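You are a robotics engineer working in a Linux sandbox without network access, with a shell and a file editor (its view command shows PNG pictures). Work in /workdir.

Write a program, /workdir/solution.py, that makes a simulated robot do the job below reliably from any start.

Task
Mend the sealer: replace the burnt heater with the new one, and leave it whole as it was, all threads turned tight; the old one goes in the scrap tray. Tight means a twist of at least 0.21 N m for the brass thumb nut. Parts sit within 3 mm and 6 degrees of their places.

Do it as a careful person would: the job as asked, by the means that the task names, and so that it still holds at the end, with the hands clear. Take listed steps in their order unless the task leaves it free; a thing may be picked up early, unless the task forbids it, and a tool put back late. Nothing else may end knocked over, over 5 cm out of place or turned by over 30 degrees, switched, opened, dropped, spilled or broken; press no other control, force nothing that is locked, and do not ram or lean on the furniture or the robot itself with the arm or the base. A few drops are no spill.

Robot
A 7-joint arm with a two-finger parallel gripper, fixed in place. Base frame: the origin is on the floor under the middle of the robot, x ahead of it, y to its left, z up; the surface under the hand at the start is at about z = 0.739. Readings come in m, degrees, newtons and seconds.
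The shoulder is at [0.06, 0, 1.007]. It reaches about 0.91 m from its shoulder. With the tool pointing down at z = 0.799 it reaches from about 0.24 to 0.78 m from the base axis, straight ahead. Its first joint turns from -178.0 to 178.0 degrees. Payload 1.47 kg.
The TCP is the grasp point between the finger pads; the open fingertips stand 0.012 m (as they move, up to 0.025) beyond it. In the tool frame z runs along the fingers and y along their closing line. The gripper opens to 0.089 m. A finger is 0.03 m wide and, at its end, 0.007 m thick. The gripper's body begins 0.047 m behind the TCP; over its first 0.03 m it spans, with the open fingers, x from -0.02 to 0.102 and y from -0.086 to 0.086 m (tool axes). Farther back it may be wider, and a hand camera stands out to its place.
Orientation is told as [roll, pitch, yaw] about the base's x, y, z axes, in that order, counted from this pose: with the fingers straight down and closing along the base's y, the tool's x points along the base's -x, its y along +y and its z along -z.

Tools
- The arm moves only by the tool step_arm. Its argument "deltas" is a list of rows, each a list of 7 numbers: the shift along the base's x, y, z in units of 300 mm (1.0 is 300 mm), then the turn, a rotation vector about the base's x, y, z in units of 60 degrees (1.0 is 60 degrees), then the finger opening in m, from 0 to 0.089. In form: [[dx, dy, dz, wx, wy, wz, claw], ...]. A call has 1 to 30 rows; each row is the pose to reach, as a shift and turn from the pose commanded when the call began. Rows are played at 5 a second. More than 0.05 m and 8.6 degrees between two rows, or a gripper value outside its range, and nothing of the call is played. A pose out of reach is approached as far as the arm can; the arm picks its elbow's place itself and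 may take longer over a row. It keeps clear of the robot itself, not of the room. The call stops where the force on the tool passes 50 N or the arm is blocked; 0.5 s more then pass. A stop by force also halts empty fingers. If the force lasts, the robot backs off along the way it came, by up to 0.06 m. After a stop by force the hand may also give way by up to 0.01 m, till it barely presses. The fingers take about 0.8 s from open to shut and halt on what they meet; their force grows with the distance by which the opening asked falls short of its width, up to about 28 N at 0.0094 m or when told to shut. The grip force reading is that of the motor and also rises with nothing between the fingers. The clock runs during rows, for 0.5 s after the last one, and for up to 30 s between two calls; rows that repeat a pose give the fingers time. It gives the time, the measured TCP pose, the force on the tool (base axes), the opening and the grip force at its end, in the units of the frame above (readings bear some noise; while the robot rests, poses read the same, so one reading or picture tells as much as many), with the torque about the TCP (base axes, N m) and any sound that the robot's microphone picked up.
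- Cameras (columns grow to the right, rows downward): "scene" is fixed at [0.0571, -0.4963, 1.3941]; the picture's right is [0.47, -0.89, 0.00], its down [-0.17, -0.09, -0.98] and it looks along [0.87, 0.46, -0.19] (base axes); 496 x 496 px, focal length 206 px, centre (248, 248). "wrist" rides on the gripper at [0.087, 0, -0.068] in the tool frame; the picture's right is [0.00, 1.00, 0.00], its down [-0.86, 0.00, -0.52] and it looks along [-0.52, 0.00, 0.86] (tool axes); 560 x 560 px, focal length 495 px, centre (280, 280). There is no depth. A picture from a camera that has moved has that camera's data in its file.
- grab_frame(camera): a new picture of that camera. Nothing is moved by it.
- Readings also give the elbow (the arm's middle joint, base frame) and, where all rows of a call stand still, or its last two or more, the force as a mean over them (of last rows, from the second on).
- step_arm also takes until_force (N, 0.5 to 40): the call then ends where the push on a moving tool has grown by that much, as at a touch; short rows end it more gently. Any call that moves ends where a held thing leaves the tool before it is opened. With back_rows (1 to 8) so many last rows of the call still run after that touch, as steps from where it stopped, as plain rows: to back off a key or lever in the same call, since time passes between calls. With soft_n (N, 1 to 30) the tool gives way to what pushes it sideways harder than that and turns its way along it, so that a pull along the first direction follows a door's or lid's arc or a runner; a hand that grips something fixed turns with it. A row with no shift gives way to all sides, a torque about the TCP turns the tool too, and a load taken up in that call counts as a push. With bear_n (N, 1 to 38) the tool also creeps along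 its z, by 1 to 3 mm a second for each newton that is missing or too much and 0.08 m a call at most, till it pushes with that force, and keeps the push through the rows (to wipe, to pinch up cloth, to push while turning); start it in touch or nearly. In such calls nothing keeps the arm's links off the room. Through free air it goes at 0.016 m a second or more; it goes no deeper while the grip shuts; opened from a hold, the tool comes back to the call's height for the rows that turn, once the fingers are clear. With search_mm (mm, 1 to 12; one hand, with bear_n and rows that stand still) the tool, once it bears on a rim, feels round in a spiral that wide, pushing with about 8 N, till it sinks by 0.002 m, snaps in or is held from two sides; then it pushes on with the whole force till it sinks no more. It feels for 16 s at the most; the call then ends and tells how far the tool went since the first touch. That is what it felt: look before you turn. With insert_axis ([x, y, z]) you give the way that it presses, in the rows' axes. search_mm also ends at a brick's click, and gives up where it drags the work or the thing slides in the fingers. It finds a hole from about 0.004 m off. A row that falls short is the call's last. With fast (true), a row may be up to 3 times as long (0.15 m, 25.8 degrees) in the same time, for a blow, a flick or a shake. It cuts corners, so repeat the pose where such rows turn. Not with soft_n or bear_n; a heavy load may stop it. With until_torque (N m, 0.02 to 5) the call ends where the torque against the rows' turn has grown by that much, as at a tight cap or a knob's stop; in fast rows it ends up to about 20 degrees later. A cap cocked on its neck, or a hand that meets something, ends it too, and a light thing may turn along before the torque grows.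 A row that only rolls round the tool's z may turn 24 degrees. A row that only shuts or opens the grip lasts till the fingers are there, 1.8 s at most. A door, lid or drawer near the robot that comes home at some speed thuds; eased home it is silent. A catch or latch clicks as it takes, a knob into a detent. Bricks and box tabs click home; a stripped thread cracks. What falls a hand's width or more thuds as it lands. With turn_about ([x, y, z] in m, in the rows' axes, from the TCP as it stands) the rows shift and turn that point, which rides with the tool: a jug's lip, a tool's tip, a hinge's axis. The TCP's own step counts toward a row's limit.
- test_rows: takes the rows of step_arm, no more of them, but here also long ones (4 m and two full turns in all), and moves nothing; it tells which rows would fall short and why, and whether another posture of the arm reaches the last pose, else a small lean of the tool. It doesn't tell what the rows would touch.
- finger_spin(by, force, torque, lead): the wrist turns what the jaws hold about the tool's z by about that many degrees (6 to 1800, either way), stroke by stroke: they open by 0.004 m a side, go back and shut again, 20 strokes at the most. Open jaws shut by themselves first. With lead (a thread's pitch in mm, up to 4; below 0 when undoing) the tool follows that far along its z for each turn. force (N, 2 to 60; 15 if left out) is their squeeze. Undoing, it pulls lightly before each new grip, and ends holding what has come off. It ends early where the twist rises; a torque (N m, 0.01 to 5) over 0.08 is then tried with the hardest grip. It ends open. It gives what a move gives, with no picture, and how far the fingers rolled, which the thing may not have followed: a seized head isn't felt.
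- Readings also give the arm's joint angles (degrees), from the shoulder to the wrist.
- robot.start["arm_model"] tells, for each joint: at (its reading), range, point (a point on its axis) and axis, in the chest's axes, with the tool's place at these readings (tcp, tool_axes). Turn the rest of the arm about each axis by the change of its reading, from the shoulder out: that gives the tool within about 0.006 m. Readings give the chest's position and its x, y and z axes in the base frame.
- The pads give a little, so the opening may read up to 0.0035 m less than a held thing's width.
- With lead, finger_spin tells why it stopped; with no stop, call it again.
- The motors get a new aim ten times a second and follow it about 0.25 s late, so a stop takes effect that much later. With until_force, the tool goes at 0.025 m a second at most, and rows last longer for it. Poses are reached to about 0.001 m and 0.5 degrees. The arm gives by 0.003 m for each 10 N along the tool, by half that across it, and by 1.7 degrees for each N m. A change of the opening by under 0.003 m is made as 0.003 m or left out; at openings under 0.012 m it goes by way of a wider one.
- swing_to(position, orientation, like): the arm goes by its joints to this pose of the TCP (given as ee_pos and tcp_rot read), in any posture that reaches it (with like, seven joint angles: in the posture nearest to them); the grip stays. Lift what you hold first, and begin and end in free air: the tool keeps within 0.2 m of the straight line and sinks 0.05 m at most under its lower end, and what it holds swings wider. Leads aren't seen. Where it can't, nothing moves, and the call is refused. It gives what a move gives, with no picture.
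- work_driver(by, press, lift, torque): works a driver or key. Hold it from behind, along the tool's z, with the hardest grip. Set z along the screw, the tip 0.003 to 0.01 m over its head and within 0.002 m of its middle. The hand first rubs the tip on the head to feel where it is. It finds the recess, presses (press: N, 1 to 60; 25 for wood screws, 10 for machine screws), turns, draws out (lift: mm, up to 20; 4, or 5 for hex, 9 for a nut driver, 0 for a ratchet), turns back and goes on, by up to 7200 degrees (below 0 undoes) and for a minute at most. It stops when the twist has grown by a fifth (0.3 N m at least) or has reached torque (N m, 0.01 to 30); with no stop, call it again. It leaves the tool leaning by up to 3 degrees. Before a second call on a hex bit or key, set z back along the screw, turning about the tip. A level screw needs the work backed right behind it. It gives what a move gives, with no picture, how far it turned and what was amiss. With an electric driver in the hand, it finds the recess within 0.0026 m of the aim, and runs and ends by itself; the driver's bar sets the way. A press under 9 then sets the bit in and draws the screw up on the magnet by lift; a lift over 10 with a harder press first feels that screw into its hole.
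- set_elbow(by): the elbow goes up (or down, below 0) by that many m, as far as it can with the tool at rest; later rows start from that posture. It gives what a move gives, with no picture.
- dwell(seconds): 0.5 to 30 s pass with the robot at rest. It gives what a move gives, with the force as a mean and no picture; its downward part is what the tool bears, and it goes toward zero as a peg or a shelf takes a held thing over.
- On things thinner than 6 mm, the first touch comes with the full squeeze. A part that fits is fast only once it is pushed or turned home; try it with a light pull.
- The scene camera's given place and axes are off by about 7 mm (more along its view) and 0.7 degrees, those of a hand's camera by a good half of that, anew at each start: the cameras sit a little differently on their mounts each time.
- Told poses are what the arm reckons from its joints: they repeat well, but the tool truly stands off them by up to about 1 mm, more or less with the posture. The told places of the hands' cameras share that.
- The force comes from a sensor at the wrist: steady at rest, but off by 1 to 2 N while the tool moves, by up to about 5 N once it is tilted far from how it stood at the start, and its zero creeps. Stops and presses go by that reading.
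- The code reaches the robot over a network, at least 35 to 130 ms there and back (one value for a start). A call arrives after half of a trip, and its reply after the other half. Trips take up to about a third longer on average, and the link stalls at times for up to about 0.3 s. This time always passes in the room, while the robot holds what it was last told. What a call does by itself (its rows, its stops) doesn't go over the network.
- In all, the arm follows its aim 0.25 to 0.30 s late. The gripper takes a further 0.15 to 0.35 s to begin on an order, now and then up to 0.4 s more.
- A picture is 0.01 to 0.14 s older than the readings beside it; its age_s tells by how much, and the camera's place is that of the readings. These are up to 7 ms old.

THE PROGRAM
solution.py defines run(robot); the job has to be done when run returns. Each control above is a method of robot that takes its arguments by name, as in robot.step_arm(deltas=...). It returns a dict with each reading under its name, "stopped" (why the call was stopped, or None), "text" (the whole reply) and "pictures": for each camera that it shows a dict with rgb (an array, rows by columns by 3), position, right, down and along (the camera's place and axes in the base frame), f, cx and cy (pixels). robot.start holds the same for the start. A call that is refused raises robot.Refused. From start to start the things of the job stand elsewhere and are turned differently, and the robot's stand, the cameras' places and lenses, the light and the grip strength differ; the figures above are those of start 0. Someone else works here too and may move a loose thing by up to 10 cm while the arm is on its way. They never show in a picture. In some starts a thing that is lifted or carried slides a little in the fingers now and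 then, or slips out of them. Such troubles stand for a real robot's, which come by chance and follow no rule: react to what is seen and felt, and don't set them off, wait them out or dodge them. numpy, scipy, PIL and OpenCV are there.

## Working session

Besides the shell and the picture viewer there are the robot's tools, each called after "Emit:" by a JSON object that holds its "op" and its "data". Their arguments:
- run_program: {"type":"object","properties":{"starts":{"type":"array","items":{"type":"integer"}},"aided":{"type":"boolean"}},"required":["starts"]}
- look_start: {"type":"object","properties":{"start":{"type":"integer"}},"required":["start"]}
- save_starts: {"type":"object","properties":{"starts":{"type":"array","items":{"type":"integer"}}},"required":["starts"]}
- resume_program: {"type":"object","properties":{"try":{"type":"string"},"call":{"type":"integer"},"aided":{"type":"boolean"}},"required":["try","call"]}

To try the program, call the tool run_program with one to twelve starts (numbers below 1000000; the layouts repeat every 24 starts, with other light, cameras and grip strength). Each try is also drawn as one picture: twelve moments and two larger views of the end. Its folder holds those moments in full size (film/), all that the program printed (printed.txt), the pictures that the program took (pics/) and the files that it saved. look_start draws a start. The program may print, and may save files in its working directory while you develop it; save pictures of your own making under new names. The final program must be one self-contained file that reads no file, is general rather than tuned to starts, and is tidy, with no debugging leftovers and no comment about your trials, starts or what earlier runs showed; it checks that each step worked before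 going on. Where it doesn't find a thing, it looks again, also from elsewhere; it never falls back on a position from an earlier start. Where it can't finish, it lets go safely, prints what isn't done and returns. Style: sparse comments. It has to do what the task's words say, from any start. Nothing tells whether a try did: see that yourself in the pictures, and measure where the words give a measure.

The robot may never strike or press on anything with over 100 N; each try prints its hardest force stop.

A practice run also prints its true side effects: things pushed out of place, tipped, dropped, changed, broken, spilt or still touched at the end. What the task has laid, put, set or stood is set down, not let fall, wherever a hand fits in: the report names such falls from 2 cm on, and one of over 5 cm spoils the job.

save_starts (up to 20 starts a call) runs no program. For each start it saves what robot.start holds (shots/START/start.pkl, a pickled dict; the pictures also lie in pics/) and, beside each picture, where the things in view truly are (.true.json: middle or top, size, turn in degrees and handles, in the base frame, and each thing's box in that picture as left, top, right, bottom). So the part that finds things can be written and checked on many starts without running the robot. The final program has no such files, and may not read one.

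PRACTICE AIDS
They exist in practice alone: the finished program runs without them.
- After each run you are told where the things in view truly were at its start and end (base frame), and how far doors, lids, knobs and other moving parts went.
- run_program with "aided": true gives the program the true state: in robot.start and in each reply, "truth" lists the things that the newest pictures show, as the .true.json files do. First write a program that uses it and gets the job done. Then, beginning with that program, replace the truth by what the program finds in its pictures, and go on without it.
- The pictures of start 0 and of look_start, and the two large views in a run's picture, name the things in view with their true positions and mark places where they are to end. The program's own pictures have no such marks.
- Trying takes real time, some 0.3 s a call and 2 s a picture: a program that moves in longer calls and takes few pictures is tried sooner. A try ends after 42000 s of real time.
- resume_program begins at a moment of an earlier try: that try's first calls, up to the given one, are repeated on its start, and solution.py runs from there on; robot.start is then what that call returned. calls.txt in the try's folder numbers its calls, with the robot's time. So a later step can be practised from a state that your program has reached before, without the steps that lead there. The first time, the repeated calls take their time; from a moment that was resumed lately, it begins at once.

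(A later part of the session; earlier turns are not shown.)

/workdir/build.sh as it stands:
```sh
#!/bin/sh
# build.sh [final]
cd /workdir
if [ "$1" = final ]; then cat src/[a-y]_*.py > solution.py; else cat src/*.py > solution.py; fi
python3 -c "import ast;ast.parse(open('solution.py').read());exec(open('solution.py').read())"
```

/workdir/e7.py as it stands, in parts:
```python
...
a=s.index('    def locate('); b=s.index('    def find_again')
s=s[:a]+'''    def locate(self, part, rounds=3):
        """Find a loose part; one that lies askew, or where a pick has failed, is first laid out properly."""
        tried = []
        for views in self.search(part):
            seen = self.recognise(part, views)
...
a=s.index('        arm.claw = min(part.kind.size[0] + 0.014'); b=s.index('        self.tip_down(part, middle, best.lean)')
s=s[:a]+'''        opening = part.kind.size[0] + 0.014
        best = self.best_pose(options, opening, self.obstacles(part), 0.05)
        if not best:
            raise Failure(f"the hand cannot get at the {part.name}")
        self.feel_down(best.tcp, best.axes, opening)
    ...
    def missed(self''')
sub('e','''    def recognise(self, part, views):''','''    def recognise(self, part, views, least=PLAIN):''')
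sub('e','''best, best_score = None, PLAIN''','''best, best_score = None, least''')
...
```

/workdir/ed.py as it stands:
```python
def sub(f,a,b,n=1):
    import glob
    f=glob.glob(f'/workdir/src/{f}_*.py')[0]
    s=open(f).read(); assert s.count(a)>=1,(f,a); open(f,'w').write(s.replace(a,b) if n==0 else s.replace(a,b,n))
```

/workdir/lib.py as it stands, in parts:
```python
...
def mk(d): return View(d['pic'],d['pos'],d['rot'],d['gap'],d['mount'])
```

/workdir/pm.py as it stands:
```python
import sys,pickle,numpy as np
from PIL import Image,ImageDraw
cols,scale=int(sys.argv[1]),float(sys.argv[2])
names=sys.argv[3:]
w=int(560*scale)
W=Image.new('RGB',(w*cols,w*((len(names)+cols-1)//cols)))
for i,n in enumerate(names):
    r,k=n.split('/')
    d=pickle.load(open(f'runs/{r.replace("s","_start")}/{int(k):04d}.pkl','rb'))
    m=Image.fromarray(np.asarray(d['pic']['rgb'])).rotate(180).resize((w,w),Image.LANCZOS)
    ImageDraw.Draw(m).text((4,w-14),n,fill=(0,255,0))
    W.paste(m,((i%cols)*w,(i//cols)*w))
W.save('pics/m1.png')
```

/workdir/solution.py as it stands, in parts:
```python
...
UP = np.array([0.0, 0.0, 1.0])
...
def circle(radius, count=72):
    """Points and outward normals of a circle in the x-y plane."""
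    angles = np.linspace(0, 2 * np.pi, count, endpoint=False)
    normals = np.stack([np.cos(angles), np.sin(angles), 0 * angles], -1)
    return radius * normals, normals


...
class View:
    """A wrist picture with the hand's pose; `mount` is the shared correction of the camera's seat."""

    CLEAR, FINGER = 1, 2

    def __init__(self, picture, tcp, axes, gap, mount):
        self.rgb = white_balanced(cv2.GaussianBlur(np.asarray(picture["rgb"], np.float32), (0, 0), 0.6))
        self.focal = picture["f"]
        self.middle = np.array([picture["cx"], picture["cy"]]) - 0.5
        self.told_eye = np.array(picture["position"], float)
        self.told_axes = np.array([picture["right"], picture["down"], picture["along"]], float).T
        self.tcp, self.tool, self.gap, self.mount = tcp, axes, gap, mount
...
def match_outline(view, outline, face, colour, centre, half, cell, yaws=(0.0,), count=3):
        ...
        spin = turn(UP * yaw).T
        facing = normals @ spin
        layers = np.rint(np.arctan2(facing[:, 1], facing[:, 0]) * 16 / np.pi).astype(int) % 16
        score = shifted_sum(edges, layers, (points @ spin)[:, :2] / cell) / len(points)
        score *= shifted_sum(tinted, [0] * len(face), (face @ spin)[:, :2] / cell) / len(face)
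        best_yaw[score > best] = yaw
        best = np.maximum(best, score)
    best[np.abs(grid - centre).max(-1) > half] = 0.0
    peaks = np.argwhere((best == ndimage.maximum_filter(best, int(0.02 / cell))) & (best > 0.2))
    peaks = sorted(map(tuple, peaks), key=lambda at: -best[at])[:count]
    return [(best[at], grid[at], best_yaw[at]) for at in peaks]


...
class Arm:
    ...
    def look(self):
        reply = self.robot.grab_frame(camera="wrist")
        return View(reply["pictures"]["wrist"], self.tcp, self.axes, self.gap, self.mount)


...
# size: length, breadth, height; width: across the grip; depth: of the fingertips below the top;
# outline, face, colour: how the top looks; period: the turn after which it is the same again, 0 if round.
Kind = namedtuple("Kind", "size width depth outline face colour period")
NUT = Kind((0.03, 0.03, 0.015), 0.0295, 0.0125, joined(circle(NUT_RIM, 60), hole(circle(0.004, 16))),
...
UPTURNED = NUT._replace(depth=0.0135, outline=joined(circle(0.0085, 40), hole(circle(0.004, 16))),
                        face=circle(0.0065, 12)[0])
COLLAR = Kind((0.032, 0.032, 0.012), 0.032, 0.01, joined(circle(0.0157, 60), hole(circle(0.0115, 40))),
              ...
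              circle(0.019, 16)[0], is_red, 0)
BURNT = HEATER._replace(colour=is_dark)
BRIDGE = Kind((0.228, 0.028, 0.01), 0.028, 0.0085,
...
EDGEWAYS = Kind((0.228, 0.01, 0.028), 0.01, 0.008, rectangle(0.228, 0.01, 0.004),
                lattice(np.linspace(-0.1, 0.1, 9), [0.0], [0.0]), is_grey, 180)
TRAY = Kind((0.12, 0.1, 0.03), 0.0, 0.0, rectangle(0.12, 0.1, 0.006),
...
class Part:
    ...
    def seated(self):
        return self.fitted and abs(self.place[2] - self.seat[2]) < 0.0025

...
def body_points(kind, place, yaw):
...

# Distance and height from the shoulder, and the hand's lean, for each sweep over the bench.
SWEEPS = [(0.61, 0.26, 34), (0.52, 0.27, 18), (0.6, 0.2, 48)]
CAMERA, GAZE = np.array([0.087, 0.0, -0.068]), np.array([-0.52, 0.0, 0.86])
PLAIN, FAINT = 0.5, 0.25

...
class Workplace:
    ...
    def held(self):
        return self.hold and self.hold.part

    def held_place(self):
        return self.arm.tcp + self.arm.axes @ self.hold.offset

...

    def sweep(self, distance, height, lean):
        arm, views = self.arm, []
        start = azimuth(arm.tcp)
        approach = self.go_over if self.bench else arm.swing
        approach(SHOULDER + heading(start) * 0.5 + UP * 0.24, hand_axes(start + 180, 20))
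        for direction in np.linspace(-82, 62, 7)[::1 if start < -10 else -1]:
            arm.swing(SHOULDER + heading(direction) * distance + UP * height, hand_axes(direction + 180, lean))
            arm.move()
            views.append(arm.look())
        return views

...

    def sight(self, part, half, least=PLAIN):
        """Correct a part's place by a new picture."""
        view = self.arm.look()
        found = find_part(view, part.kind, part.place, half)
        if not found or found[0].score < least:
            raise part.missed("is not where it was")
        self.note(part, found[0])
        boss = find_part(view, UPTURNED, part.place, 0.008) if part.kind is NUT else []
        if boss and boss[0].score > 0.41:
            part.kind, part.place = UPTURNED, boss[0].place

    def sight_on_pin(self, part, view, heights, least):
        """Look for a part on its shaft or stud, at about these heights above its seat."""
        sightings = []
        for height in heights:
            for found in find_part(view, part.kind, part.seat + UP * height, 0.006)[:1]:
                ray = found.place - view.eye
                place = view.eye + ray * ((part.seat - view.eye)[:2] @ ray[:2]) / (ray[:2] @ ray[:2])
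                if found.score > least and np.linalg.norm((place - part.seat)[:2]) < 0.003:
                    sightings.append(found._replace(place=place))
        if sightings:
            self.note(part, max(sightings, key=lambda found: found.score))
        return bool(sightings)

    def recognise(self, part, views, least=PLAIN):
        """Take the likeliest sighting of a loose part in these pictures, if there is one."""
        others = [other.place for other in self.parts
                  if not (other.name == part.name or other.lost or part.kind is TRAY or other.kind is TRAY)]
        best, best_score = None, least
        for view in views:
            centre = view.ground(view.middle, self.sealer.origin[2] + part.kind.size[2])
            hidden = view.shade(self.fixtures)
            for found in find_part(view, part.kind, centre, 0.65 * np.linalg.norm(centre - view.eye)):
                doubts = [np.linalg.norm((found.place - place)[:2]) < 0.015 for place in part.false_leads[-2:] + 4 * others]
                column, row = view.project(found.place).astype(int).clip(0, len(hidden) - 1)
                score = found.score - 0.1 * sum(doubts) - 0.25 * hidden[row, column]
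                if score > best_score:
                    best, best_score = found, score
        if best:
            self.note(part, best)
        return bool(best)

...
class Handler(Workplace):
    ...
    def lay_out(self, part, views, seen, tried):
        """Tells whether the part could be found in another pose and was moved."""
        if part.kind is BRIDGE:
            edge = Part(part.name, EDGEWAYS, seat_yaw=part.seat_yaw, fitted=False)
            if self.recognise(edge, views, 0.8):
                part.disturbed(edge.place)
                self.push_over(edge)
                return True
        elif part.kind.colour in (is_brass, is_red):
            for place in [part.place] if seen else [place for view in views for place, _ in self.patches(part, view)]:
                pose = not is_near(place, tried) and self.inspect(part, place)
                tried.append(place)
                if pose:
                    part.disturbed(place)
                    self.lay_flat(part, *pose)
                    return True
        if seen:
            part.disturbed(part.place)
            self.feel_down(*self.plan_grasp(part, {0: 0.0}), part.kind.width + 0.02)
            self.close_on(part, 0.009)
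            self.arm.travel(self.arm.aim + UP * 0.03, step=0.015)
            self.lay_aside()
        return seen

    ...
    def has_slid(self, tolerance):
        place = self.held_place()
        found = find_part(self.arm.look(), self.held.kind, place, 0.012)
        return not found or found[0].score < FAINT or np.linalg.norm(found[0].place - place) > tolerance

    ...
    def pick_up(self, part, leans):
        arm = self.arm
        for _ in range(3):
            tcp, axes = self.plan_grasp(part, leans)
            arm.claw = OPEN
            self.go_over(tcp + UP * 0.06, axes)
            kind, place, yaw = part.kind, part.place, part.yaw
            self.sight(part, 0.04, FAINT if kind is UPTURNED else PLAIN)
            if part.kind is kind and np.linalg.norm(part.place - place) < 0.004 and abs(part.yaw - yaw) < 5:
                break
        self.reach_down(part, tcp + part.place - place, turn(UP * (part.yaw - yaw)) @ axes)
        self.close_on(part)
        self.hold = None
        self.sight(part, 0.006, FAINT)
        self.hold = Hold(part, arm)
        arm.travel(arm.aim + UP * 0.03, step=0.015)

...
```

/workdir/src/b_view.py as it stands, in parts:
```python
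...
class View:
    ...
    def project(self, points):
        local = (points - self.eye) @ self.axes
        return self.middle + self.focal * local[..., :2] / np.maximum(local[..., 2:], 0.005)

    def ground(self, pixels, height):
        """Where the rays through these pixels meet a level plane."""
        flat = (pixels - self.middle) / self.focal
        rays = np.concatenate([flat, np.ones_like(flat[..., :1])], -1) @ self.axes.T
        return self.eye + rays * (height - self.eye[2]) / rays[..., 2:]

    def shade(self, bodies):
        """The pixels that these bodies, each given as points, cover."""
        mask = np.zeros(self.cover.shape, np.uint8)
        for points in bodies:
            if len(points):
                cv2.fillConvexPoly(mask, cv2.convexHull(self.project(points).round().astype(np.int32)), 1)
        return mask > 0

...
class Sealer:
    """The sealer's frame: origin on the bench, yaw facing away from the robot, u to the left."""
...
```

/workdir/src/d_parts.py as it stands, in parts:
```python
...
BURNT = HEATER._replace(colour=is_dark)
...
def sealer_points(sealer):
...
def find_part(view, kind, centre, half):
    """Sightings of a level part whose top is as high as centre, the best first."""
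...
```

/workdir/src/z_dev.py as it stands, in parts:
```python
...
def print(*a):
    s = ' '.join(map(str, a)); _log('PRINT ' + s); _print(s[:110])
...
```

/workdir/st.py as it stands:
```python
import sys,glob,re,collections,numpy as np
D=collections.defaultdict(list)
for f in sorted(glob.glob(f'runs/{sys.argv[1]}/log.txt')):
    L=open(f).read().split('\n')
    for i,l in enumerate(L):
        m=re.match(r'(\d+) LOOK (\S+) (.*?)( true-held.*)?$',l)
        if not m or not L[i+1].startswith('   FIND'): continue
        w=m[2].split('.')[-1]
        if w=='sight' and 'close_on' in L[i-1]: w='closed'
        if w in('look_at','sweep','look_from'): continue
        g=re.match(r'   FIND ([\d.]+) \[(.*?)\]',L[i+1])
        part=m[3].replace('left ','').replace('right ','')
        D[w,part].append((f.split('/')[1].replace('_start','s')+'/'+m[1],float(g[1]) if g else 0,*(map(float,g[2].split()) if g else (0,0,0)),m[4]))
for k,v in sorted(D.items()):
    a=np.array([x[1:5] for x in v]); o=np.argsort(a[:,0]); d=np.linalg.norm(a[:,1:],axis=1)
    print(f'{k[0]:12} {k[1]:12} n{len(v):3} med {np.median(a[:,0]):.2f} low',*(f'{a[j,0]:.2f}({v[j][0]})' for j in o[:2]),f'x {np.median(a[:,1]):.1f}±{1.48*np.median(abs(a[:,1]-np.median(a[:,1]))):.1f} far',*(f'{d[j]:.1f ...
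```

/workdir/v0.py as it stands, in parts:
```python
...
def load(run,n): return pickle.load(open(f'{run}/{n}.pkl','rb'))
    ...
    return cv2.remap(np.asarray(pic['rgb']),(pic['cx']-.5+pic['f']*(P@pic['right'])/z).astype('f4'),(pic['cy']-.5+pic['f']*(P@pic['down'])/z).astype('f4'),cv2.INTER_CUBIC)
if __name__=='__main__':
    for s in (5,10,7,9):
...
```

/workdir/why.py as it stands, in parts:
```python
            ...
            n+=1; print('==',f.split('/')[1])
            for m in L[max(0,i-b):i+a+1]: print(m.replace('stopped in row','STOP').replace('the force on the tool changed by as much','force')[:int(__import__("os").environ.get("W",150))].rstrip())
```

View /workdir/pics/m1.png

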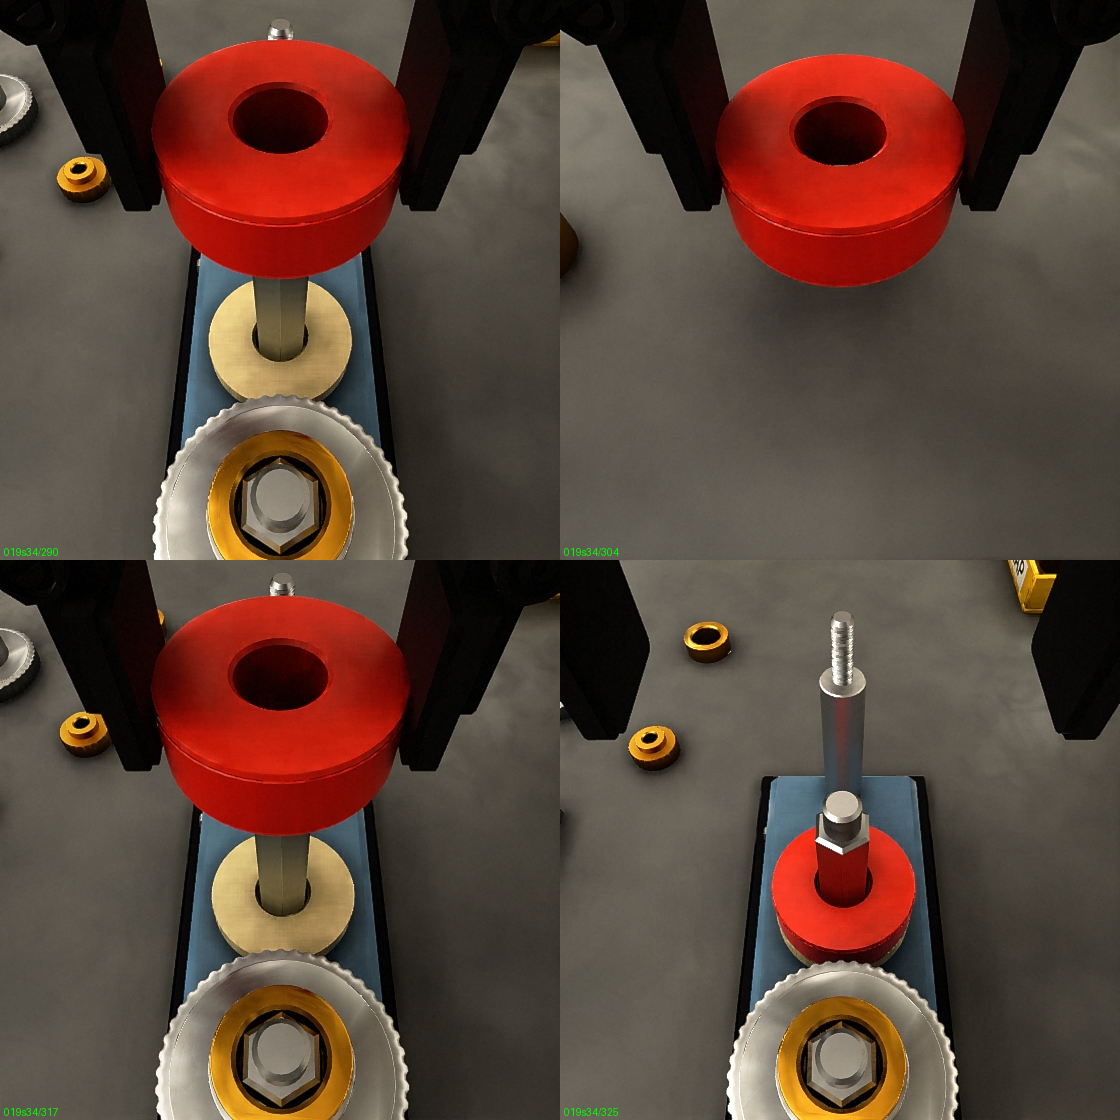

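Emit:
{"op": "save_starts", "data": {"starts": [5000,5001,5002,5003,5004,5005,5006,5007,5008,5009,5010,5011,5012,5013,5014,5015,5016,5017,5018,5019]}}

```text
shots/5000: start.pkl, pics/000_scene.true.json, pics/000_wrist.true.json
shots/5001: start.pkl, pics/000_scene.true.json, pics/000_wrist.true.json
shots/5002: start.pkl, pics/000_scene.true.json, pics/000_wrist.true.json
shots/5003: start.pkl, pics/000_scene.true.json, pics/000_wrist.true.json
shots/5004: start.pkl, pics/000_scene.true.json, pics/000_wrist.true.json
shots/5005: start.pkl, pics/000_scene.true.json, pics/000_wrist.true.json
shots/5006: start.pkl, pics/000_scene.true.json, pics/000_wrist.true.json
shots/5007: start.pkl, pics/000_scene.true.json, pics/000_wrist.true.json
shots/5008: start.pkl, pics/000_scene.true.json, pics/000_wrist.true.json
shots/5009: start.pkl, pics/000_scene.true.json, pics/000_wrist.true.json
shots/5010: start.pkl, pics/000_scene.true.json, pics/000_wrist.true.json
shots/5011: start.pkl, pics/000_scene.true.json, pics/000_wrist.true.json
shots/5012: start.pkl, pics/000_scene.true.json, pics/000_wrist.true.json
shots/5013: start.pkl, pics/000_scene.true.json, pics/000_wrist.true.json
shots/5014: start.pkl, pics/000_scene.true.json, pics/000_wrist.true.json
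shots/5015: start.pkl, pics/000_scene.true.json, pics/000_wrist.true.json
shots/5016: start.pkl, pics/000_scene.true.json, pics/000_wrist.true.json
shots/5017: start.pkl, pics/000_scene.true.json, pics/000_wrist.true.json
shots/5018: start.pkl, pics/000_scene.true.json, pics/000_wrist.true.json
shots/5019: start.pkl, pics/000_scene.true.json, pics/000_wrist.true.json
```

```bash
cd /workdir && ls shots | tr '\n' ' '; ls shots/0 shots/0/pics; python3 -c "
import json;d=json.load(open('shots/0/pics/000_scene.true.json'));print(type(d), str(d)[:900])"
```

```text
0 1 10 11 12 13 14 15 16 17 18 19 2 20 21 22 23 3 4 5 5000 5001 5002 5003 5004 5005 5006 5007 5008 5009 5010 5011 5012 5013 5014 5015 5016 5017 5018 5019 6 7 8 9 shots/0:
pics
start.pkl

shots/0/pics:
000_scene.json
000_scene.png
000_scene.true.json
000_wrist.json
000_wrist.png
000_wrist.true.json
<class 'dict'> {'time_s': 0.0, 'things': [{'name': 'insulating washer', 'centre': [0.682, -0.063, 0.784], 'size': [0.057, 0.057, 0.01], 'yaw': -77.0, 'tilt': 0, 'foot_top_z': [0.779, 0.789], 'box': [218, 356, 232, 363]}, {'name': 'insulating washer', 'centre': [0.698, -0.13, 0.784], 'size': [0.057, 0.057, 0.01], 'yaw': -77.0, 'tilt': 0, 'foot_top_z': [0.779, 0.789], 'box': [234, 359, 248, 367]}, {'name': 'heater', 'centre': [0.714, 0.131, 0.75], 'size': [0.055, 0.055, 0.022], 'yaw': -47.0, 'tilt': 0, 'foot_top_z': [0.739, 0.761], 'box': [189, 340, 201, 352]}, {'name': 'heater', 'centre': [0.698, -0.13, 0.8], 'size': [0.055, 0.055, 0.022], 'yaw': -77.0, 'tilt': 0, 'foot_top_z': [0.789, 0.811], 'box': [234, 359, 247, 364]}, {'name': 'knurled fin wheel', 'centre': [0.682, -0.063, 0.824], 'size': [0.068, 0.068, 0.027], 'yaw': -77.0, 'tilt': 0, 'foot_top_z': [0.811, 0.838], 'box': [216, 345, 233, 357]}, {'n
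```

```bash
cd /workdir && cat > lay.py <<'E'
import json,glob,sys,pickle,numpy as np,cv2
for s in sorted(map(int,[p.split('/')[1] for p in glob.glob('shots/*')]),key=lambda s:(s%24,s)):
    if s<int(sys.argv[1]): continue
    T=[]
    for c in('scene','wrist'): T+=json.load(open(f'shots/{s}/pics/000_{c}.true.json'))['things']
    st=pickle.load(open(f'shots/{s}/start.pkl','rb'))
    def pa(n,f=lambda t:True):
        t=[t for t in T if t['name']==n and 'centre' in t and f(t)]
        if not t: return '   --     '
        c=t[0]['centre']; return f"{np.hypot(c[0]-.06,c[1]):.2f}@{np.degrees(np.arctan2(c[1],c[0]-.06)):4.0f} "
    w=np.asarray(st['pictures']['wrist']['rgb']); e=st['ee_pos']
    print(f'{s:5} L{s%24:2}','br',pa('bearing bridge'),'tray',pa('scrap tray'),'new',pa('heater',lambda t:t['centre'][2]<.775),f"hand {np.hypot(e[0]-.06,e[1]):.2f}@{np.degrees(np.arctan2(e[1],e[0]-.06)):4.0f} z{e[2]:.2f} med {np.median(w):.0f}")
E
python3 lay.py 0
```

```text
    0 L 0 br 0.64@  -9  tray    --      new 0.67@  11  hand 0.44@  28 z1.14 med 98
 5016 L 0 br 0.66@ -57  tray    --      new 0.68@ -37  hand 0.40@ -16 z1.12 med 81
    1 L 1 br 0.63@ -19  tray    --      new 0.50@ -19  hand 0.31@   7 z1.13 med 80
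 5017 L 1 br 0.63@ -19  tray    --      new 0.50@ -19  hand 0.31@  24 z1.07 med 85
    2 L 2 br 0.66@  32  tray    --      new 0.55@  64  hand 0.50@  57 z1.14 med 73
 5018 L 2 br 0.66@  32  tray    --      new 0.55@  64  hand 0.48@  30 z1.15 med 77
    3 L 3 br 0.63@ -15  tray    --      new 0.55@   4  hand 0.41@  33 z1.08 med 84
 5019 L 3 br 0.63@ -15  tray    --      new 0.55@   4  hand 0.46@ -53 z1.06 med 86
    4 L 4 br 0.61@ -17  tray    --      new 0.47@  13  hand 0.49@ -48 z1.07 med 91
    5 L 5 br 0.68@  21  tray    --      new 0.56@  26  hand 0.33@   5 z1.16 med 71
    6 L 6 br 0.64@ -24  tray    --      new 0.65@  -5  hand 0.43@ -45 z1.13 med 96
    7 L 7 br 0.66@ -31  tray    --      new 0.61@  -4  hand 0.41@ -60 z1.16 med 68
    8 L 8 br 0.64@ -74  tray    --      new 0.50@ -69  hand 0.39@ -78 z1.07 med 83
 5000 L 8 br 0.64@ -74  tray    --      new 0.50@ -69  hand 0.42@ -31 z1.08 med 108
    9 L 9 br 0.66@ -56  tray    --      new 0.59@ -35  hand 0.48@ -26 z1.09 med 69
 5001 L 9 br 0.64@  -7  tray    --      new 0.58@  14  hand 0.41@  26 z1.10 med 96
   10 L10 br 0.68@  14  tray    --      new 0.65@  34  hand 0.34@ -16 z1.16 med 68
 5002 L10 br 0.68@  14  tray    --      new 0.65@  34  hand 0.33@  38 z1.17 med 102
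   11 L11 br 0.63@  35  tray    --      new 0.53@  25  hand 0.34@ -13 z1.14 med 79
 5003 L11 br 0.63@  35  tray 0.58@  59  new 0.53@  25  hand 0.49@  48 z1.08 med 86
   12 L12 br 0.65@ -21  tray    --      new 0.56@ -31  hand 0.38@   2 z1.16 med 89
 5004 L12 br 0.61@ -23  tray    --      new 0.51@ -33  hand 0.47@ -69 z1.08 med 85
   13 L13 br 0.65@ -49  tray    --      new 0.78@ -51  hand 0.41@ -22 z1.14 med 84
 5005 L13 br 0.65@ -49  tray    --      new 0.78@ -51  hand 0.44@ -82 z1.11 med 83
   14 L14 br 0.68@   8  tray    --      new 0.58@  -0  hand 0.35@  -5 z1.14 med 82
 5006 L14 br 0.68@   8  tray    --      new 0.58@  -0  hand 0.42@ -36 z1.16 med 69
   15 L15 br 0.65@  41  tray    --      new 0.53@  45  hand 0.38@  30 z1.15 med 90
 5007 L15 br 0.65@  41  tray 0.68@  64  new 0.53@  45  hand 0.49@  49 z1.07 med 102
   16 L16 br 0.64@ -31  tray    --      new 0.74@ -28  hand 0.30@ -13 z1.09 med 76
 5008 L16 br 0.64@ -31  tray    --      new 0.74@ -28  hand 0.33@   5 z1.10 med 90
   17 L17 br 0.64@ -29  tray    --      new 0.44@ -29  hand 0.48@ -30 z1.15 med 70
 5009 L17 br 0.64@ -29  tray    --      new 0.44@ -29  hand 0.47@ -29 z1.09 med 101
   18 L18 br 0.64@  14  tray    --      new 0.50@  14  hand 0.45@ -25 z1.12 med 66
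 5010 L18 br 0.64@  14  tray    --      new 0.50@  14  hand 0.36@  -4 z1.15 med 74
   19 L19 br 0.64@ -18  tray    --      new 0.46@ -19  hand 0.43@  35 z1.10 med 92
 5011 L19 br 0.64@ -18  tray    --      new 0.46@ -19  hand 0.35@  30 z1.10 med 87
   20 L20 br 0.64@  23  tray    --      new 0.59@  45  hand 0.32@  -3 z1.13 med 74
 5012 L20 br 0.64@  23  tray    --      new 0.59@  45  hand 0.43@  71 z1.17 med 73
   21 L21 br 0.65@  18  tray    --      new 0.52@  13  hand 0.34@  72 z1.05 med 95
 5013 L21 br 0.65@  18  tray    --      new 0.52@  13  hand 0.42@  45 z1.12 med 80
   22 L22 br 0.68@ -55  tray    --      new 0.59@ -63  hand 0.43@ -57 z1.12 med 107
 5014 L22 br 0.68@ -55  tray    --      new 0.59@ -63  hand 0.46@ -90 z1.17 med 82
   23 L23 br 0.62@  19  tray    --      new 0.62@  40  hand 0.32@  -5 z1.13 med 106
 5015 L23 br 0.62@  19  tray    --      new 0.62@  40  hand 0.26@  23 z1.16 med 71
```

```bash
cd /workdir && python3 - <<'E'
import json,glob,pickle,numpy as np
out=[]
for s in sorted(map(int,[p.split('/')[1] for p in glob.glob('shots/*')]),key=lambda s:(s%24,s)):
    st=pickle.load(open(f'shots/{s}/start.pkl','rb')); p=st['pictures']['scene']; c=p['position']; a=p['along']
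    b=[t for t in json.load(open(f'shots/{s}/pics/000_scene.true.json'))['things'] if t['name']=='bearing bridge'][0]['centre']
    if s<24 or s in (5016,5001,5004): out.append(f"{s:4} cam {np.hypot(c[0]-.06,c[1]):.2f}@{np.degrees(np.arctan2(c[1],c[0]-.06)):4.0f} z{c[2]:.2f} look{np.degrees(np.arctan2(a[1],a[0])):4.0f} br{np.degrees(np.arctan2(b[1],b[0]-.06)):4.0f}")
for i in range(0,len(out),2): print(' | '.join(out[i:i+2]))
E
```

```text
   0 cam 0.50@ -90 z1.39 look  28 br  -9 | 5016 cam 0.73@ -62 z1.38 look  87 br -57
   1 cam 0.64@ -90 z1.40 look  50 br -19 |    2 cam 0.67@  76 z1.55 look -14 br  32
   3 cam 0.65@ -91 z1.40 look  62 br -15 |    4 cam 0.60@  55 z1.38 look -76 br -17
   5 cam 0.60@  55 z1.39 look -57 br  21 |    6 cam 0.60@ -55 z1.54 look  58 br -24
   7 cam 0.60@ -56 z1.38 look 111 br -31 |    8 cam 0.60@ -56 z1.55 look-149 br -74
   9 cam 0.60@ -56 z1.40 look  70 br -56 | 5001 cam 0.49@ -91 z1.39 look  46 br  -7
  10 cam 0.60@  55 z1.56 look -65 br  14 |   11 cam 0.67@  76 z1.39 look -55 br  35
  12 cam 0.50@ -90 z1.40 look  38 br -21 | 5004 cam 0.60@ -56 z1.40 look 111 br -23
  13 cam 0.67@ -76 z1.56 look  53 br -49 |   14 cam 0.73@  62 z1.55 look -55 br   8
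  15 cam 0.65@  90 z1.39 look -31 br  41 |   16 cam 0.73@ -62 z1.55 look  80 br -31
  17 cam 0.60@ -56 z1.56 look  95 br -29 |   18 cam 0.73@  62 z1.54 look-103 br  14
  19 cam 0.50@ -91 z1.40 look  41 br -18 |   20 cam 0.73@  62 z1.39 look -92 br  23
  21 cam 0.60@  56 z1.54 look -85 br  18 |   22 cam 0.60@ -56 z1.38 look 122 br -55
  23 cam 0.60@  55 z1.38 look -77 br  19
```

View /workdir/runs/019_start46/film.png

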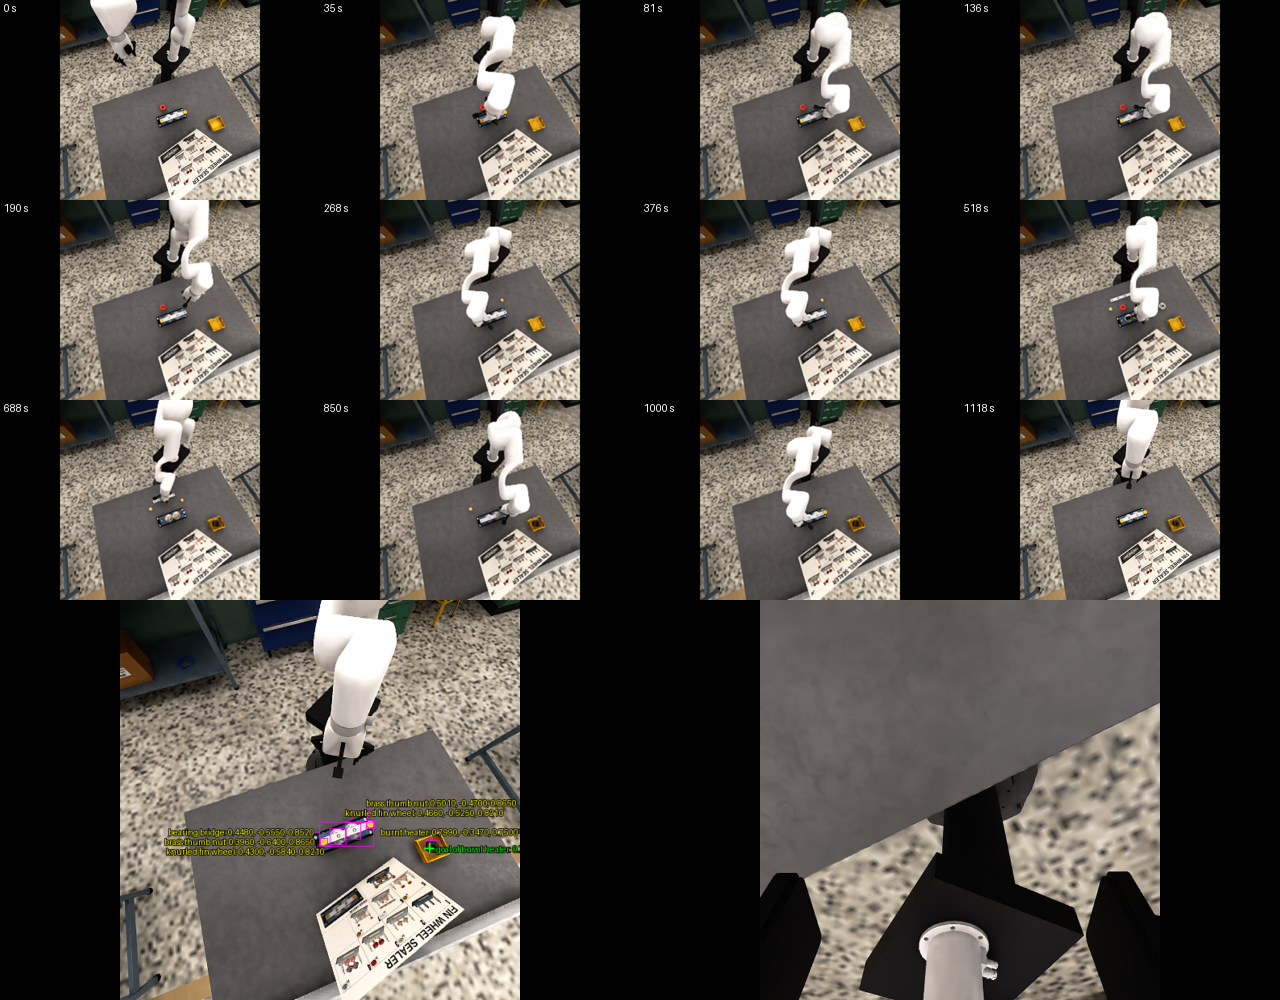

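```bash
cd /workdir && grep -H 'left the tool' runs/*/log.txt | sed -E 's#runs/##; s#/log.txt:# #; s# r-?[0-9].* g([0-9.]+) q[^ ]*# g\1#; s#: the held.*##; s#stopped in##' | cut -c1-150
```

```text
008_start0 398 t542 scrap.go_over p-196.7,-160.1,185.3 g0.0 heard: thud  row 5
008_start0 <run_path>.Failure: a move was stopped ( row 5
009_start0 177 t305 remove.unscrew.draw_off p-101.4,-0.6,191.6 g0.0   row 4
009_start0 286 t528 fit.slide_on.go_over p203.2,-182.2,196.0 g0.0 heard: thud  row 6
009_start0 PRINT Trying again: a move was stopped ( row 6
009_start10 194 t400 remove.lay_aside.set_down.go_over p-101.6,-1.9,213.2 g0.0   row 2
009_start10 PRINT Trying again: a move was stopped ( row 2
011_start1 277 t543 fit.slide_on.go_over p196.8,-174.2,196.1 g0.0 heard: thud  row 6
011_start1 PRINT Trying again: a move was stopped ( row 6
011_start1 305 t594 fit.slide_on.go_over p260.0,0.9,168.6 g0.0   row 4
011_start1 PRINT Trying again: a move was stopped ( row 4
011_start16 292 t544 fit.slide_on.go_over p259.7,-0.6,185.7 g0.0 heard: thud  row 5
011_start16 PRINT Trying again: a move was stopped ( row 5
011_start4 276 t526 fit.slide_on.go_over p219.8,-220.9,195.1 g20.4   row 5
011_start4 PRINT Trying again: a move was stopped ( row 5
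011_start4 437 t824 screw_on.slide_on.go_over p-176.3,-111.1,186.5 g0.0 heard: thud  row 7
011_start4 PRINT Trying again: a move was stopped ( row 7
011_start7 297 t619 fit.slide_on.go_over p114.4,-96.6,185.5 g0.0 heard: thud  row 9
011_start7 PRINT Trying again: a move was stopped ( row 9
011_start7 422 t850 screw_on.slide_on.go_over p-147.0,-110.8,186.1 g0.0 heard: thud  row 9
011_start7 PRINT Trying again: a move was stopped ( row 9
011_start7 520 t1096 screw_on.unscrew.stroke p-99.7,0.2,145.8 g30.0   row 4
011_start7 525 t1109 screw_on.unscrew.stroke p-101.9,0.5,148.8 g30.0   row 6
011_start7 731 t1658 screw_on.unscrew.stroke p-100.9,0.8,146.6 g30.8   row 7
011_start7 937 t2213 screw_on.unscrew.stroke p-100.2,0.5,146.3 g30.8   row 7
011_start7 1041 t2511 screw_on.lay_aside.set_down.go_over p-159.2,-139.8,172.1 g0.0 heard: thud  row 21
011_start7 PRINT Trying again: a move was stopped ( row 21
011_start9 237 t472 remove.lift_off.draw_off.pull p34.2,-0.2,141.0 g12.0   row 11
012_start12 293 t527 _run.travel p201.1,-100.1,89.9 g0.0   row 4
012_start12 <run_path>.Failure: a move was stopped ( row 4
012_start12 <run_path>.Failure: a move was stopped ( row 4
013_start17 525 t847 get.take.turn_over.put_tilted.go_over p233.9,-112.1,80.0 g0.0   row 4
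013_start17 PRINT Trying again: a move was stopped ( row 4
014_start21 383 t660 drop.travel p-1.0,-139.7,90.4 g44.1   row 5
014_start21 384 t660 back_off p-1.1,-139.6,90.5 g0.0   row 1
014_start21 PRINT Trying again: a move was stopped ( row 5
014_start21 440 t749 get.take.pick_up.travel p162.4,-73.5,56.9 g0.0   row 3
014_start21 PRINT Trying again: a move was stopped ( row 3
014_start23 407 t700 get.find_again.locate.lay_flat.tip_down.put_tilted.go_over p294.6,4.5,80.3 g44.5   row 15
014_start23 PRINT Trying again: a move was stopped ( row 15
019_start34 112 t186 remove.lay_aside.set_down.go_over p146.2,-95.7,186.0 g0.0 heard: thud  row 21
019_start34 PRINT Trying again: a move was stopped ( row 21
019_start34 258 t481 scrap.go_over p344.8,-24.3,151.5 g30.4 heard: thud  row 5
019_start34 PRINT Trying again: a move was stopped ( row 5
019_start34 349 t705 fit.slide_on.go_over p127.0,-41.0,186.3 g0.0 heard: thud  row 10
019_start34 PRINT Trying again: a move was stopped ( row 10
019_start37 263 t504 fit.slide_on.go_over p260.1,-180.5,160.9 g8.0   row 3
019_start37 PRINT Trying again: a move was stopped ( row 3
019_start39 311 t576 fit.take.pick_up.travel p-80.1,-201.5,56.3 g0.0   row 3
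019_start39 PRINT Trying again: a move was stopped ( row 3
019_start47 308 t574 fit.slide_on.go_over p0.2,-180.3,174.4 g0.0   row 4
019_start47 PRINT Trying again: a move was stopped ( row 4
019_start47 320 t594 fit.slide_on.go_over p1.1,-187.4,150.7 g0.0   row 3
019_start47 PRINT Trying again: a move was stopped ( row 3
```

```bash
cd /workdir && python3 pm.py 3 0.7 019s41/236 019s41/240 019s41/376 019s41/281 019s47/243 019s45/325; cat lib.py; python3 - <<'E'
import glob,pickle,numpy as np
R={}
for r in sorted(glob.glob('runs/0[01]*_start*')):
    fs=sorted(glob.glob(r+'/0*.pkl'))
    if len(fs)<35: continue
    m=[]
    for f in fs:
        d=pickle.load(open(f,'rb'))
        if d['where'].endswith('pick_up.sight'): m.append(np.median(np.asarray(d['pic']['rgb'])[:250]))
    if m: R[r.split('/')[1].replace('_start','s')]=(int(min(m)),int(np.median(m)))
print(sorted(R.items(),key=lambda k:k[1][1]))
E
```

```text
import glob,pickle,time,sys
exec(''.join(open(f).read() for f in sorted(glob.glob('/workdir/src/[a-y]_*.py'))))
np.set_printoptions(precision=2,suppress=True,linewidth=200)
K={'left thumb nut':NUT,'right thumb nut':NUT,'bridge':BRIDGE,'collar':COLLAR,'wheel':WHEEL,'burnt heater':BURNT,'new heater':HEATER,'scrap tray':TRAY}
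TN={'left thumb nut':'brass thumb nut','right thumb nut':'brass thumb nut','bridge':'bearing bridge','collar':'bronze wheel collar','wheel':'knurled fin wheel','burnt heater':'burnt heater','new heater':'heater','scrap tray':'scrap tray'}
def shots(pat):
    for f in sorted(glob.glob(f'/workdir/runs/{pat}/[0-9]*.pkl')):
        d=pickle.load(open(f,'rb')); d['id']=f.split('/')[-2].replace('_start','s')+'/'+f[-8:-4]; yield d
def mk(d): return View(d['pic'],d['pos'],d['rot'],d['gap'],d['mount'])
[('008s5', (52, 52)), ('012s18', (47, 54)), ('012s17', (48, 56)), ('013s17', (49, 56)), ('019s29', (49, 56)), ('011s10', (49, 57)), ('011s11', (51, 57)), ('009s10', (51, 59)), ('015s17', (45, 61)), ('019s39', (54, 61)), ('019s41', (55, 61)), ('013s20', (56, 64)), ('011s9', (57, 65)), ('018s17', (62, 65)), ('009s5', (53, 66)), ('011s1', (56, 66)), ('011s8', (58, 66)), ('019s36', (55, 66)), ('011s2', (58, 67)), ('011s3', (62, 67)), ('011s7', (58, 67)), ('019s44', (55, 67)), ('019s45', (59, 67)), ('019s42', (59, 68)), ('019s37', (55, 69)), ('011s14', (66, 70)), ('011s16', (56, 71)), ('011s4', (59, 71)), ('011s6', (57, 71)), ('015s12', (55, 71)), ('009s0', (64, 73)), ('012s12', (60, 73)), ('009s13', (62, 74)), ('014s19', (63, 76)), ('009s16', (65, 77)), ('013s15', (63, 77)), ('008s13', (75, 78)), ('009s2', (67, 78)), ('013s19', (67, 78)), ('014s15', (55, 78)), ('019s46', (62, 78)), ('019s47', (69, 79)), ('014s21', (67, 80)), ('019s34', (71, 80)), ('019s43', (68, 81)), ('014s23', (67, 82)), ('008s0', (85, 85)), ('014s22', (74, 85)), ('015s21', (64, 86))]
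```

View /workdir/pics/m1.png

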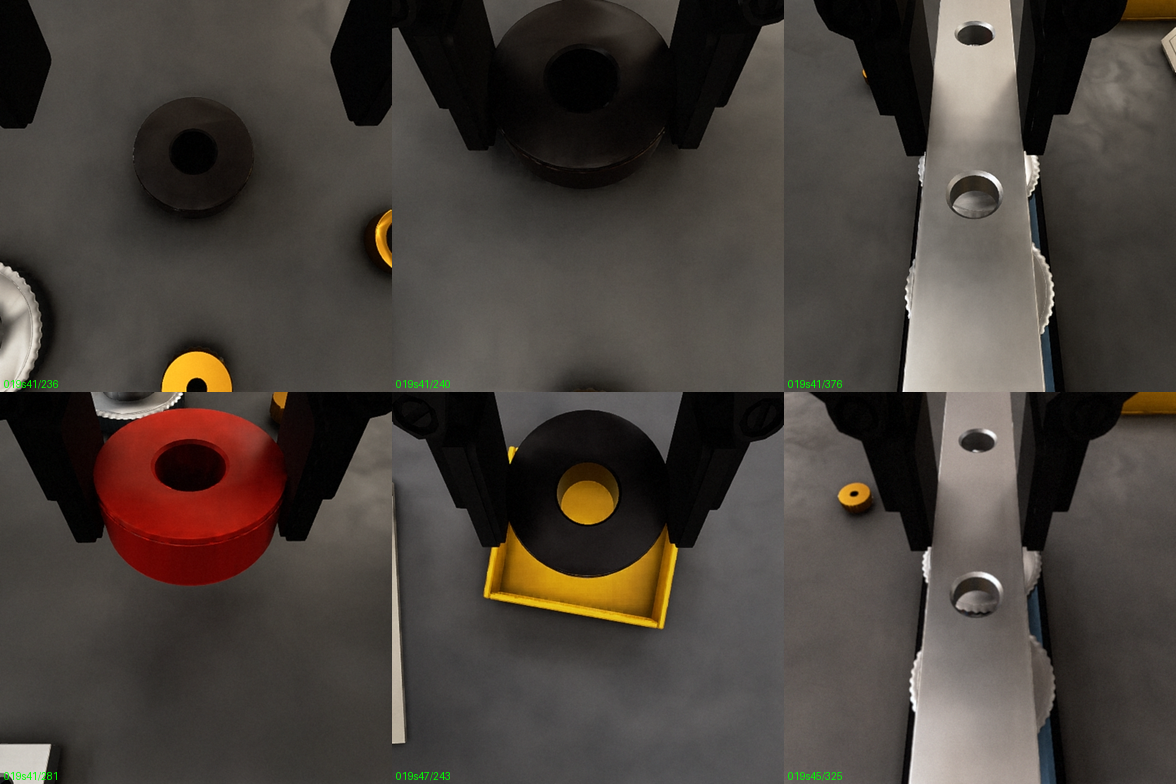

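```bash
cd /workdir && nproc && cat > t_burnt.py <<'E'
from lib import *
from multiprocessing import Pool
def one(f):
    d=pickle.load(open(f,'rb')); w=d['where'].split('.')[-1]
    if not d['parts'] or not (w=='look_at' or w=='sweep' or d['where'].endswith('pick_up.sight') and d['gap']>.08): return []
    v=mk(d); S=Sealer(*d['sealer']); c=v.ground(v.middle,S.origin[2]+.022)
    old=d['parts']['burnt heater']; hid=v.shade([sealer_points(S)]); out=[]
    for s in find_part(v,BURNT,c,.65*np.linalg.norm(c-v.eye)):
        col,row=v.project(s.place).astype(int).clip(0,559)
        true=not old[2] and np.linalg.norm((s.place-old[0])[:2])<.012
        out.append((true,s.score-.25*hid[row,col],f.split('/')[-2].replace('_start','s')+'/'+f[-8:-4],w,d['part']))
    return out
if __name__=='__main__':
    fs=sorted(glob.glob('runs/019_*/[0-9]*.pkl')+glob.glob('runs/011_*/[0-9]*.pkl'))
    R=sum(Pool(4).map(one,fs,8),[])
    T=sorted(r[1:] for r in R if r[0] and r[4]=='burnt heater'); F=sorted((r[1:] for r in R if not r[0]),reverse=True)
    print(len(T),[(round(t[0],2),)+t[1:3] for t in T[:8]]); print(len(F),[(round(t[0],2),)+t[1:] for t in F[:10]])
E
time python3 t_burnt.py; python3 st.py '011_*' | grep -E 'tray|burnt|bridge'
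```

```text
2
34 [(np.float64(0.53), '011s3/0236', 'sight'), (np.float64(0.53), '011s3/0244', 'sight'), (np.float64(0.55), '019s41/0236', 'sight'), (np.float64(0.58), '019s47/0236', 'sight'), (np.float64(0.59), '019s36/0253', 'sight'), (np.float64(0.61), '011s10/0252', 'sight'), (np.float64(0.62), '019s44/0236', 'sight'), (np.float64(0.62), '019s45/0236', 'sight')]
209 [(np.float64(0.66), '019s34/0262', 'look_at', 'burnt heater'), (np.float64(0.42), '011s11/0238', 'look_at', None), (np.float64(0.42), '019s37/0267', 'look_at', 'wheel'), (np.float64(0.42), '011s11/0223', 'look_at', 'scrap tray'), (np.float64(0.41), '011s16/0296', 'look_at', 'collar'), (np.float64(0.4), '011s1/0309', 'look_at', 'collar'), (np.float64(0.39), '019s44/0257', 'look_at', 'new heater'), (np.float64(0.37), '019s34/0262', 'look_at', 'burnt heater'), (np.float64(0.36), '011s3/0240', 'look_at', 'burnt heater'), (np.float64(0.35), '019s34/0353', 'look_at', 'collar')]
check_seated bridge       n 12 med 0.54 low 0.49(011s16/327) 0.50(011s1/340) x -0.2±0.3 far 0.7(011s9/348) 0.6(011s11/303)
closed       bridge       n 13 med 0.48 low 0.43(011s4/317) 0.45(011s1/330) x 0.3±0.3 far 1.5(011s8/306) 1.1(011s14/320)
closed       burnt heater n 10 med 0.49 low 0.42(011s16/240) 0.46(011s3/248) x 0.2±0.2 far 0.8(011s10/256) 0.7(011s2/241)
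has_slid     bridge       n 26 med 0.42 low 0.36(011s4/320) 0.36(011s4/337) x 0.2±0.6 far 2.7(011s16/195) 1.5(011s4/320)
has_slid     burnt heater n 22 med 0.58 low 0.34(011s1/230) 0.41(011s16/230) x 0.2±0.3 far 6.9(011s1/230) 4.8(011s16/230)
sight        bridge       n 13 med 0.78 low 0.70(011s1/326) 0.71(011s9/334) x 0.3±0.6 far 1.3(011s8/302) 1.2(011s1/326)
sight        burnt heater n 11 med 0.63 low 0.50(011s3/244) 0.50(011s3/236) x 0.2±0.1 far 1.0(011s6/236) 0.9(011s1/236)
sight        scrap tray   n 12 med 0.43 low 0.35(011s9/275) 0.36(011s3/251) x 0.3±0.2 far 0.7(011s3/251) 0.6(011s14/258)
real	0m39.729s
user	1m12.020s
sys	0m5.261s
```

```bash
cd /workdir && cp -r src src_draft3 && cat ed.py && python3 - <<'E'
from ed import sub
sub('d','''# outline, face, colour: how the top looks; period: the turn after which it is the same again, 0 if round.
Kind = namedtuple("Kind", "size width depth outline face colour period")''',
'''# outline, face, colour: how the top looks; period: the turn after which it is the same again, 0 if round;
# plain: the score from which a sighting counts.
Kind = namedtuple("Kind", "size width depth outline face colour period plain", defaults=(0.5,))''')
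sub('d','face=circle(0.0065, 12)[0])','face=circle(0.0065, 12)[0], plain=0.25)')
sub('d','HEATER._replace(colour=is_dark)','HEATER._replace(colour=is_dark, plain=0.38)')
sub('d','[0.0], [0.0]), is_grey, 180)','[0.0], [0.0]), is_grey, 180, 0.8)')
sub('d','''        return self.fitted and abs(self.place[2] - self.seat[2]) < 0.0025''',
'''        # The deeper a seat lies, the more steeply it is seen and the less sure is its height.
        return self.fitted and self.place[2] - self.seat[2] < 0.0025 + 0.05 * (self.pin_top - self.seat[2])''')
sub('e','PLAIN, FAINT = 0.5, 0.25','FAINT = 0.25')
sub('e','''    def sight(self, part, half, least=PLAIN):
        """Correct a part's place by a new picture."""
        view = self.arm.look()
''','''    def sight(self, part, half, least):
        """Correct a part's place by a new picture."""
        view = self.arm.look()
        if self.hold:
            view.cover[view.shade([body_points(self.held.kind, self.held_place(), 0.0)])] = View.HIDDEN
''')
sub('b','CLEAR, FINGER = 1, 2','HIDDEN, CLEAR, FINGER = 0, 1, 2')
sub('e','''                    sightings.append(found._replace(place=place))''',
'''                    sightings.append(found._replace(place=part.seat + UP * max(0.0, place[2] - part.seat[2])))''')
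sub('e','def recognise(self, part, views, least=PLAIN):','def recognise(self, part, views):')
sub('e','best, best_score = None, least','best, best_score = None, part.kind.plain')
sub('f','self.recognise(edge, views, 0.8)','self.recognise(edge, views)')
sub('f','self.sight(part, 0.04, FAINT if kind is UPTURNED else PLAIN)','self.sight(part, 0.04, kind.plain)')
sub('f','return not found or found[0].score < FAINT or np.linalg','return not found or np.linalg')
sub('b','& (best > 0.2))','& (best > 0.15))')
sub('g','tries=6','tries=8')
sub('e','''# Distance and height from the shoulder, and the hand's lean, for each sweep over the bench.
SWEEPS = [(0.61, 0.26, 34), (0.52, 0.27, 18), (0.6, 0.2, 48)]''',
'''# Distance and height from the shoulder, the hand's lean and the directions, for each sweep over the bench.
SWEEPS = [(0.61, 0.26, 34, range(-82, 63, 24)), (0.52, 0.27, 18, range(-96, 97, 24)),
          (0.6, 0.2, 48, range(-84, 85, 24))]''')
sub('e','def sweep(self, distance, height, lean):','def sweep(self, distance, height, lean, directions):')
sub('e','np.linspace(-82, 62, 7)[::1 if start < -10 else -1]','directions[::1 if start < np.mean(directions) else -1]')
E
grep -n PLAIN src/*.py; awk 'length>120{print FILENAME": "FNR": "length}' src/[a-y]*.py; ./build.sh && python3 -m pyflakes solution.py 2>&1 | head
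```

```text
def sub(f,a,b,n=1):
    import glob
    f=glob.glob(f'/workdir/src/{f}_*.py')[0]
    s=open(f).read(); assert s.count(a)>=1,(f,a); open(f,'w').write(s.replace(a,b) if n==0 else s.replace(a,b,n))
src/b_view.py: 257: 125
src/d_parts.py: 127: 122
src/e_place.py: 76: 121
src/e_place.py: 83: 122
src/e_place.py: 168: 124
src/f_hand.py: 183: 121
python3.13: No module named pyflakes
```

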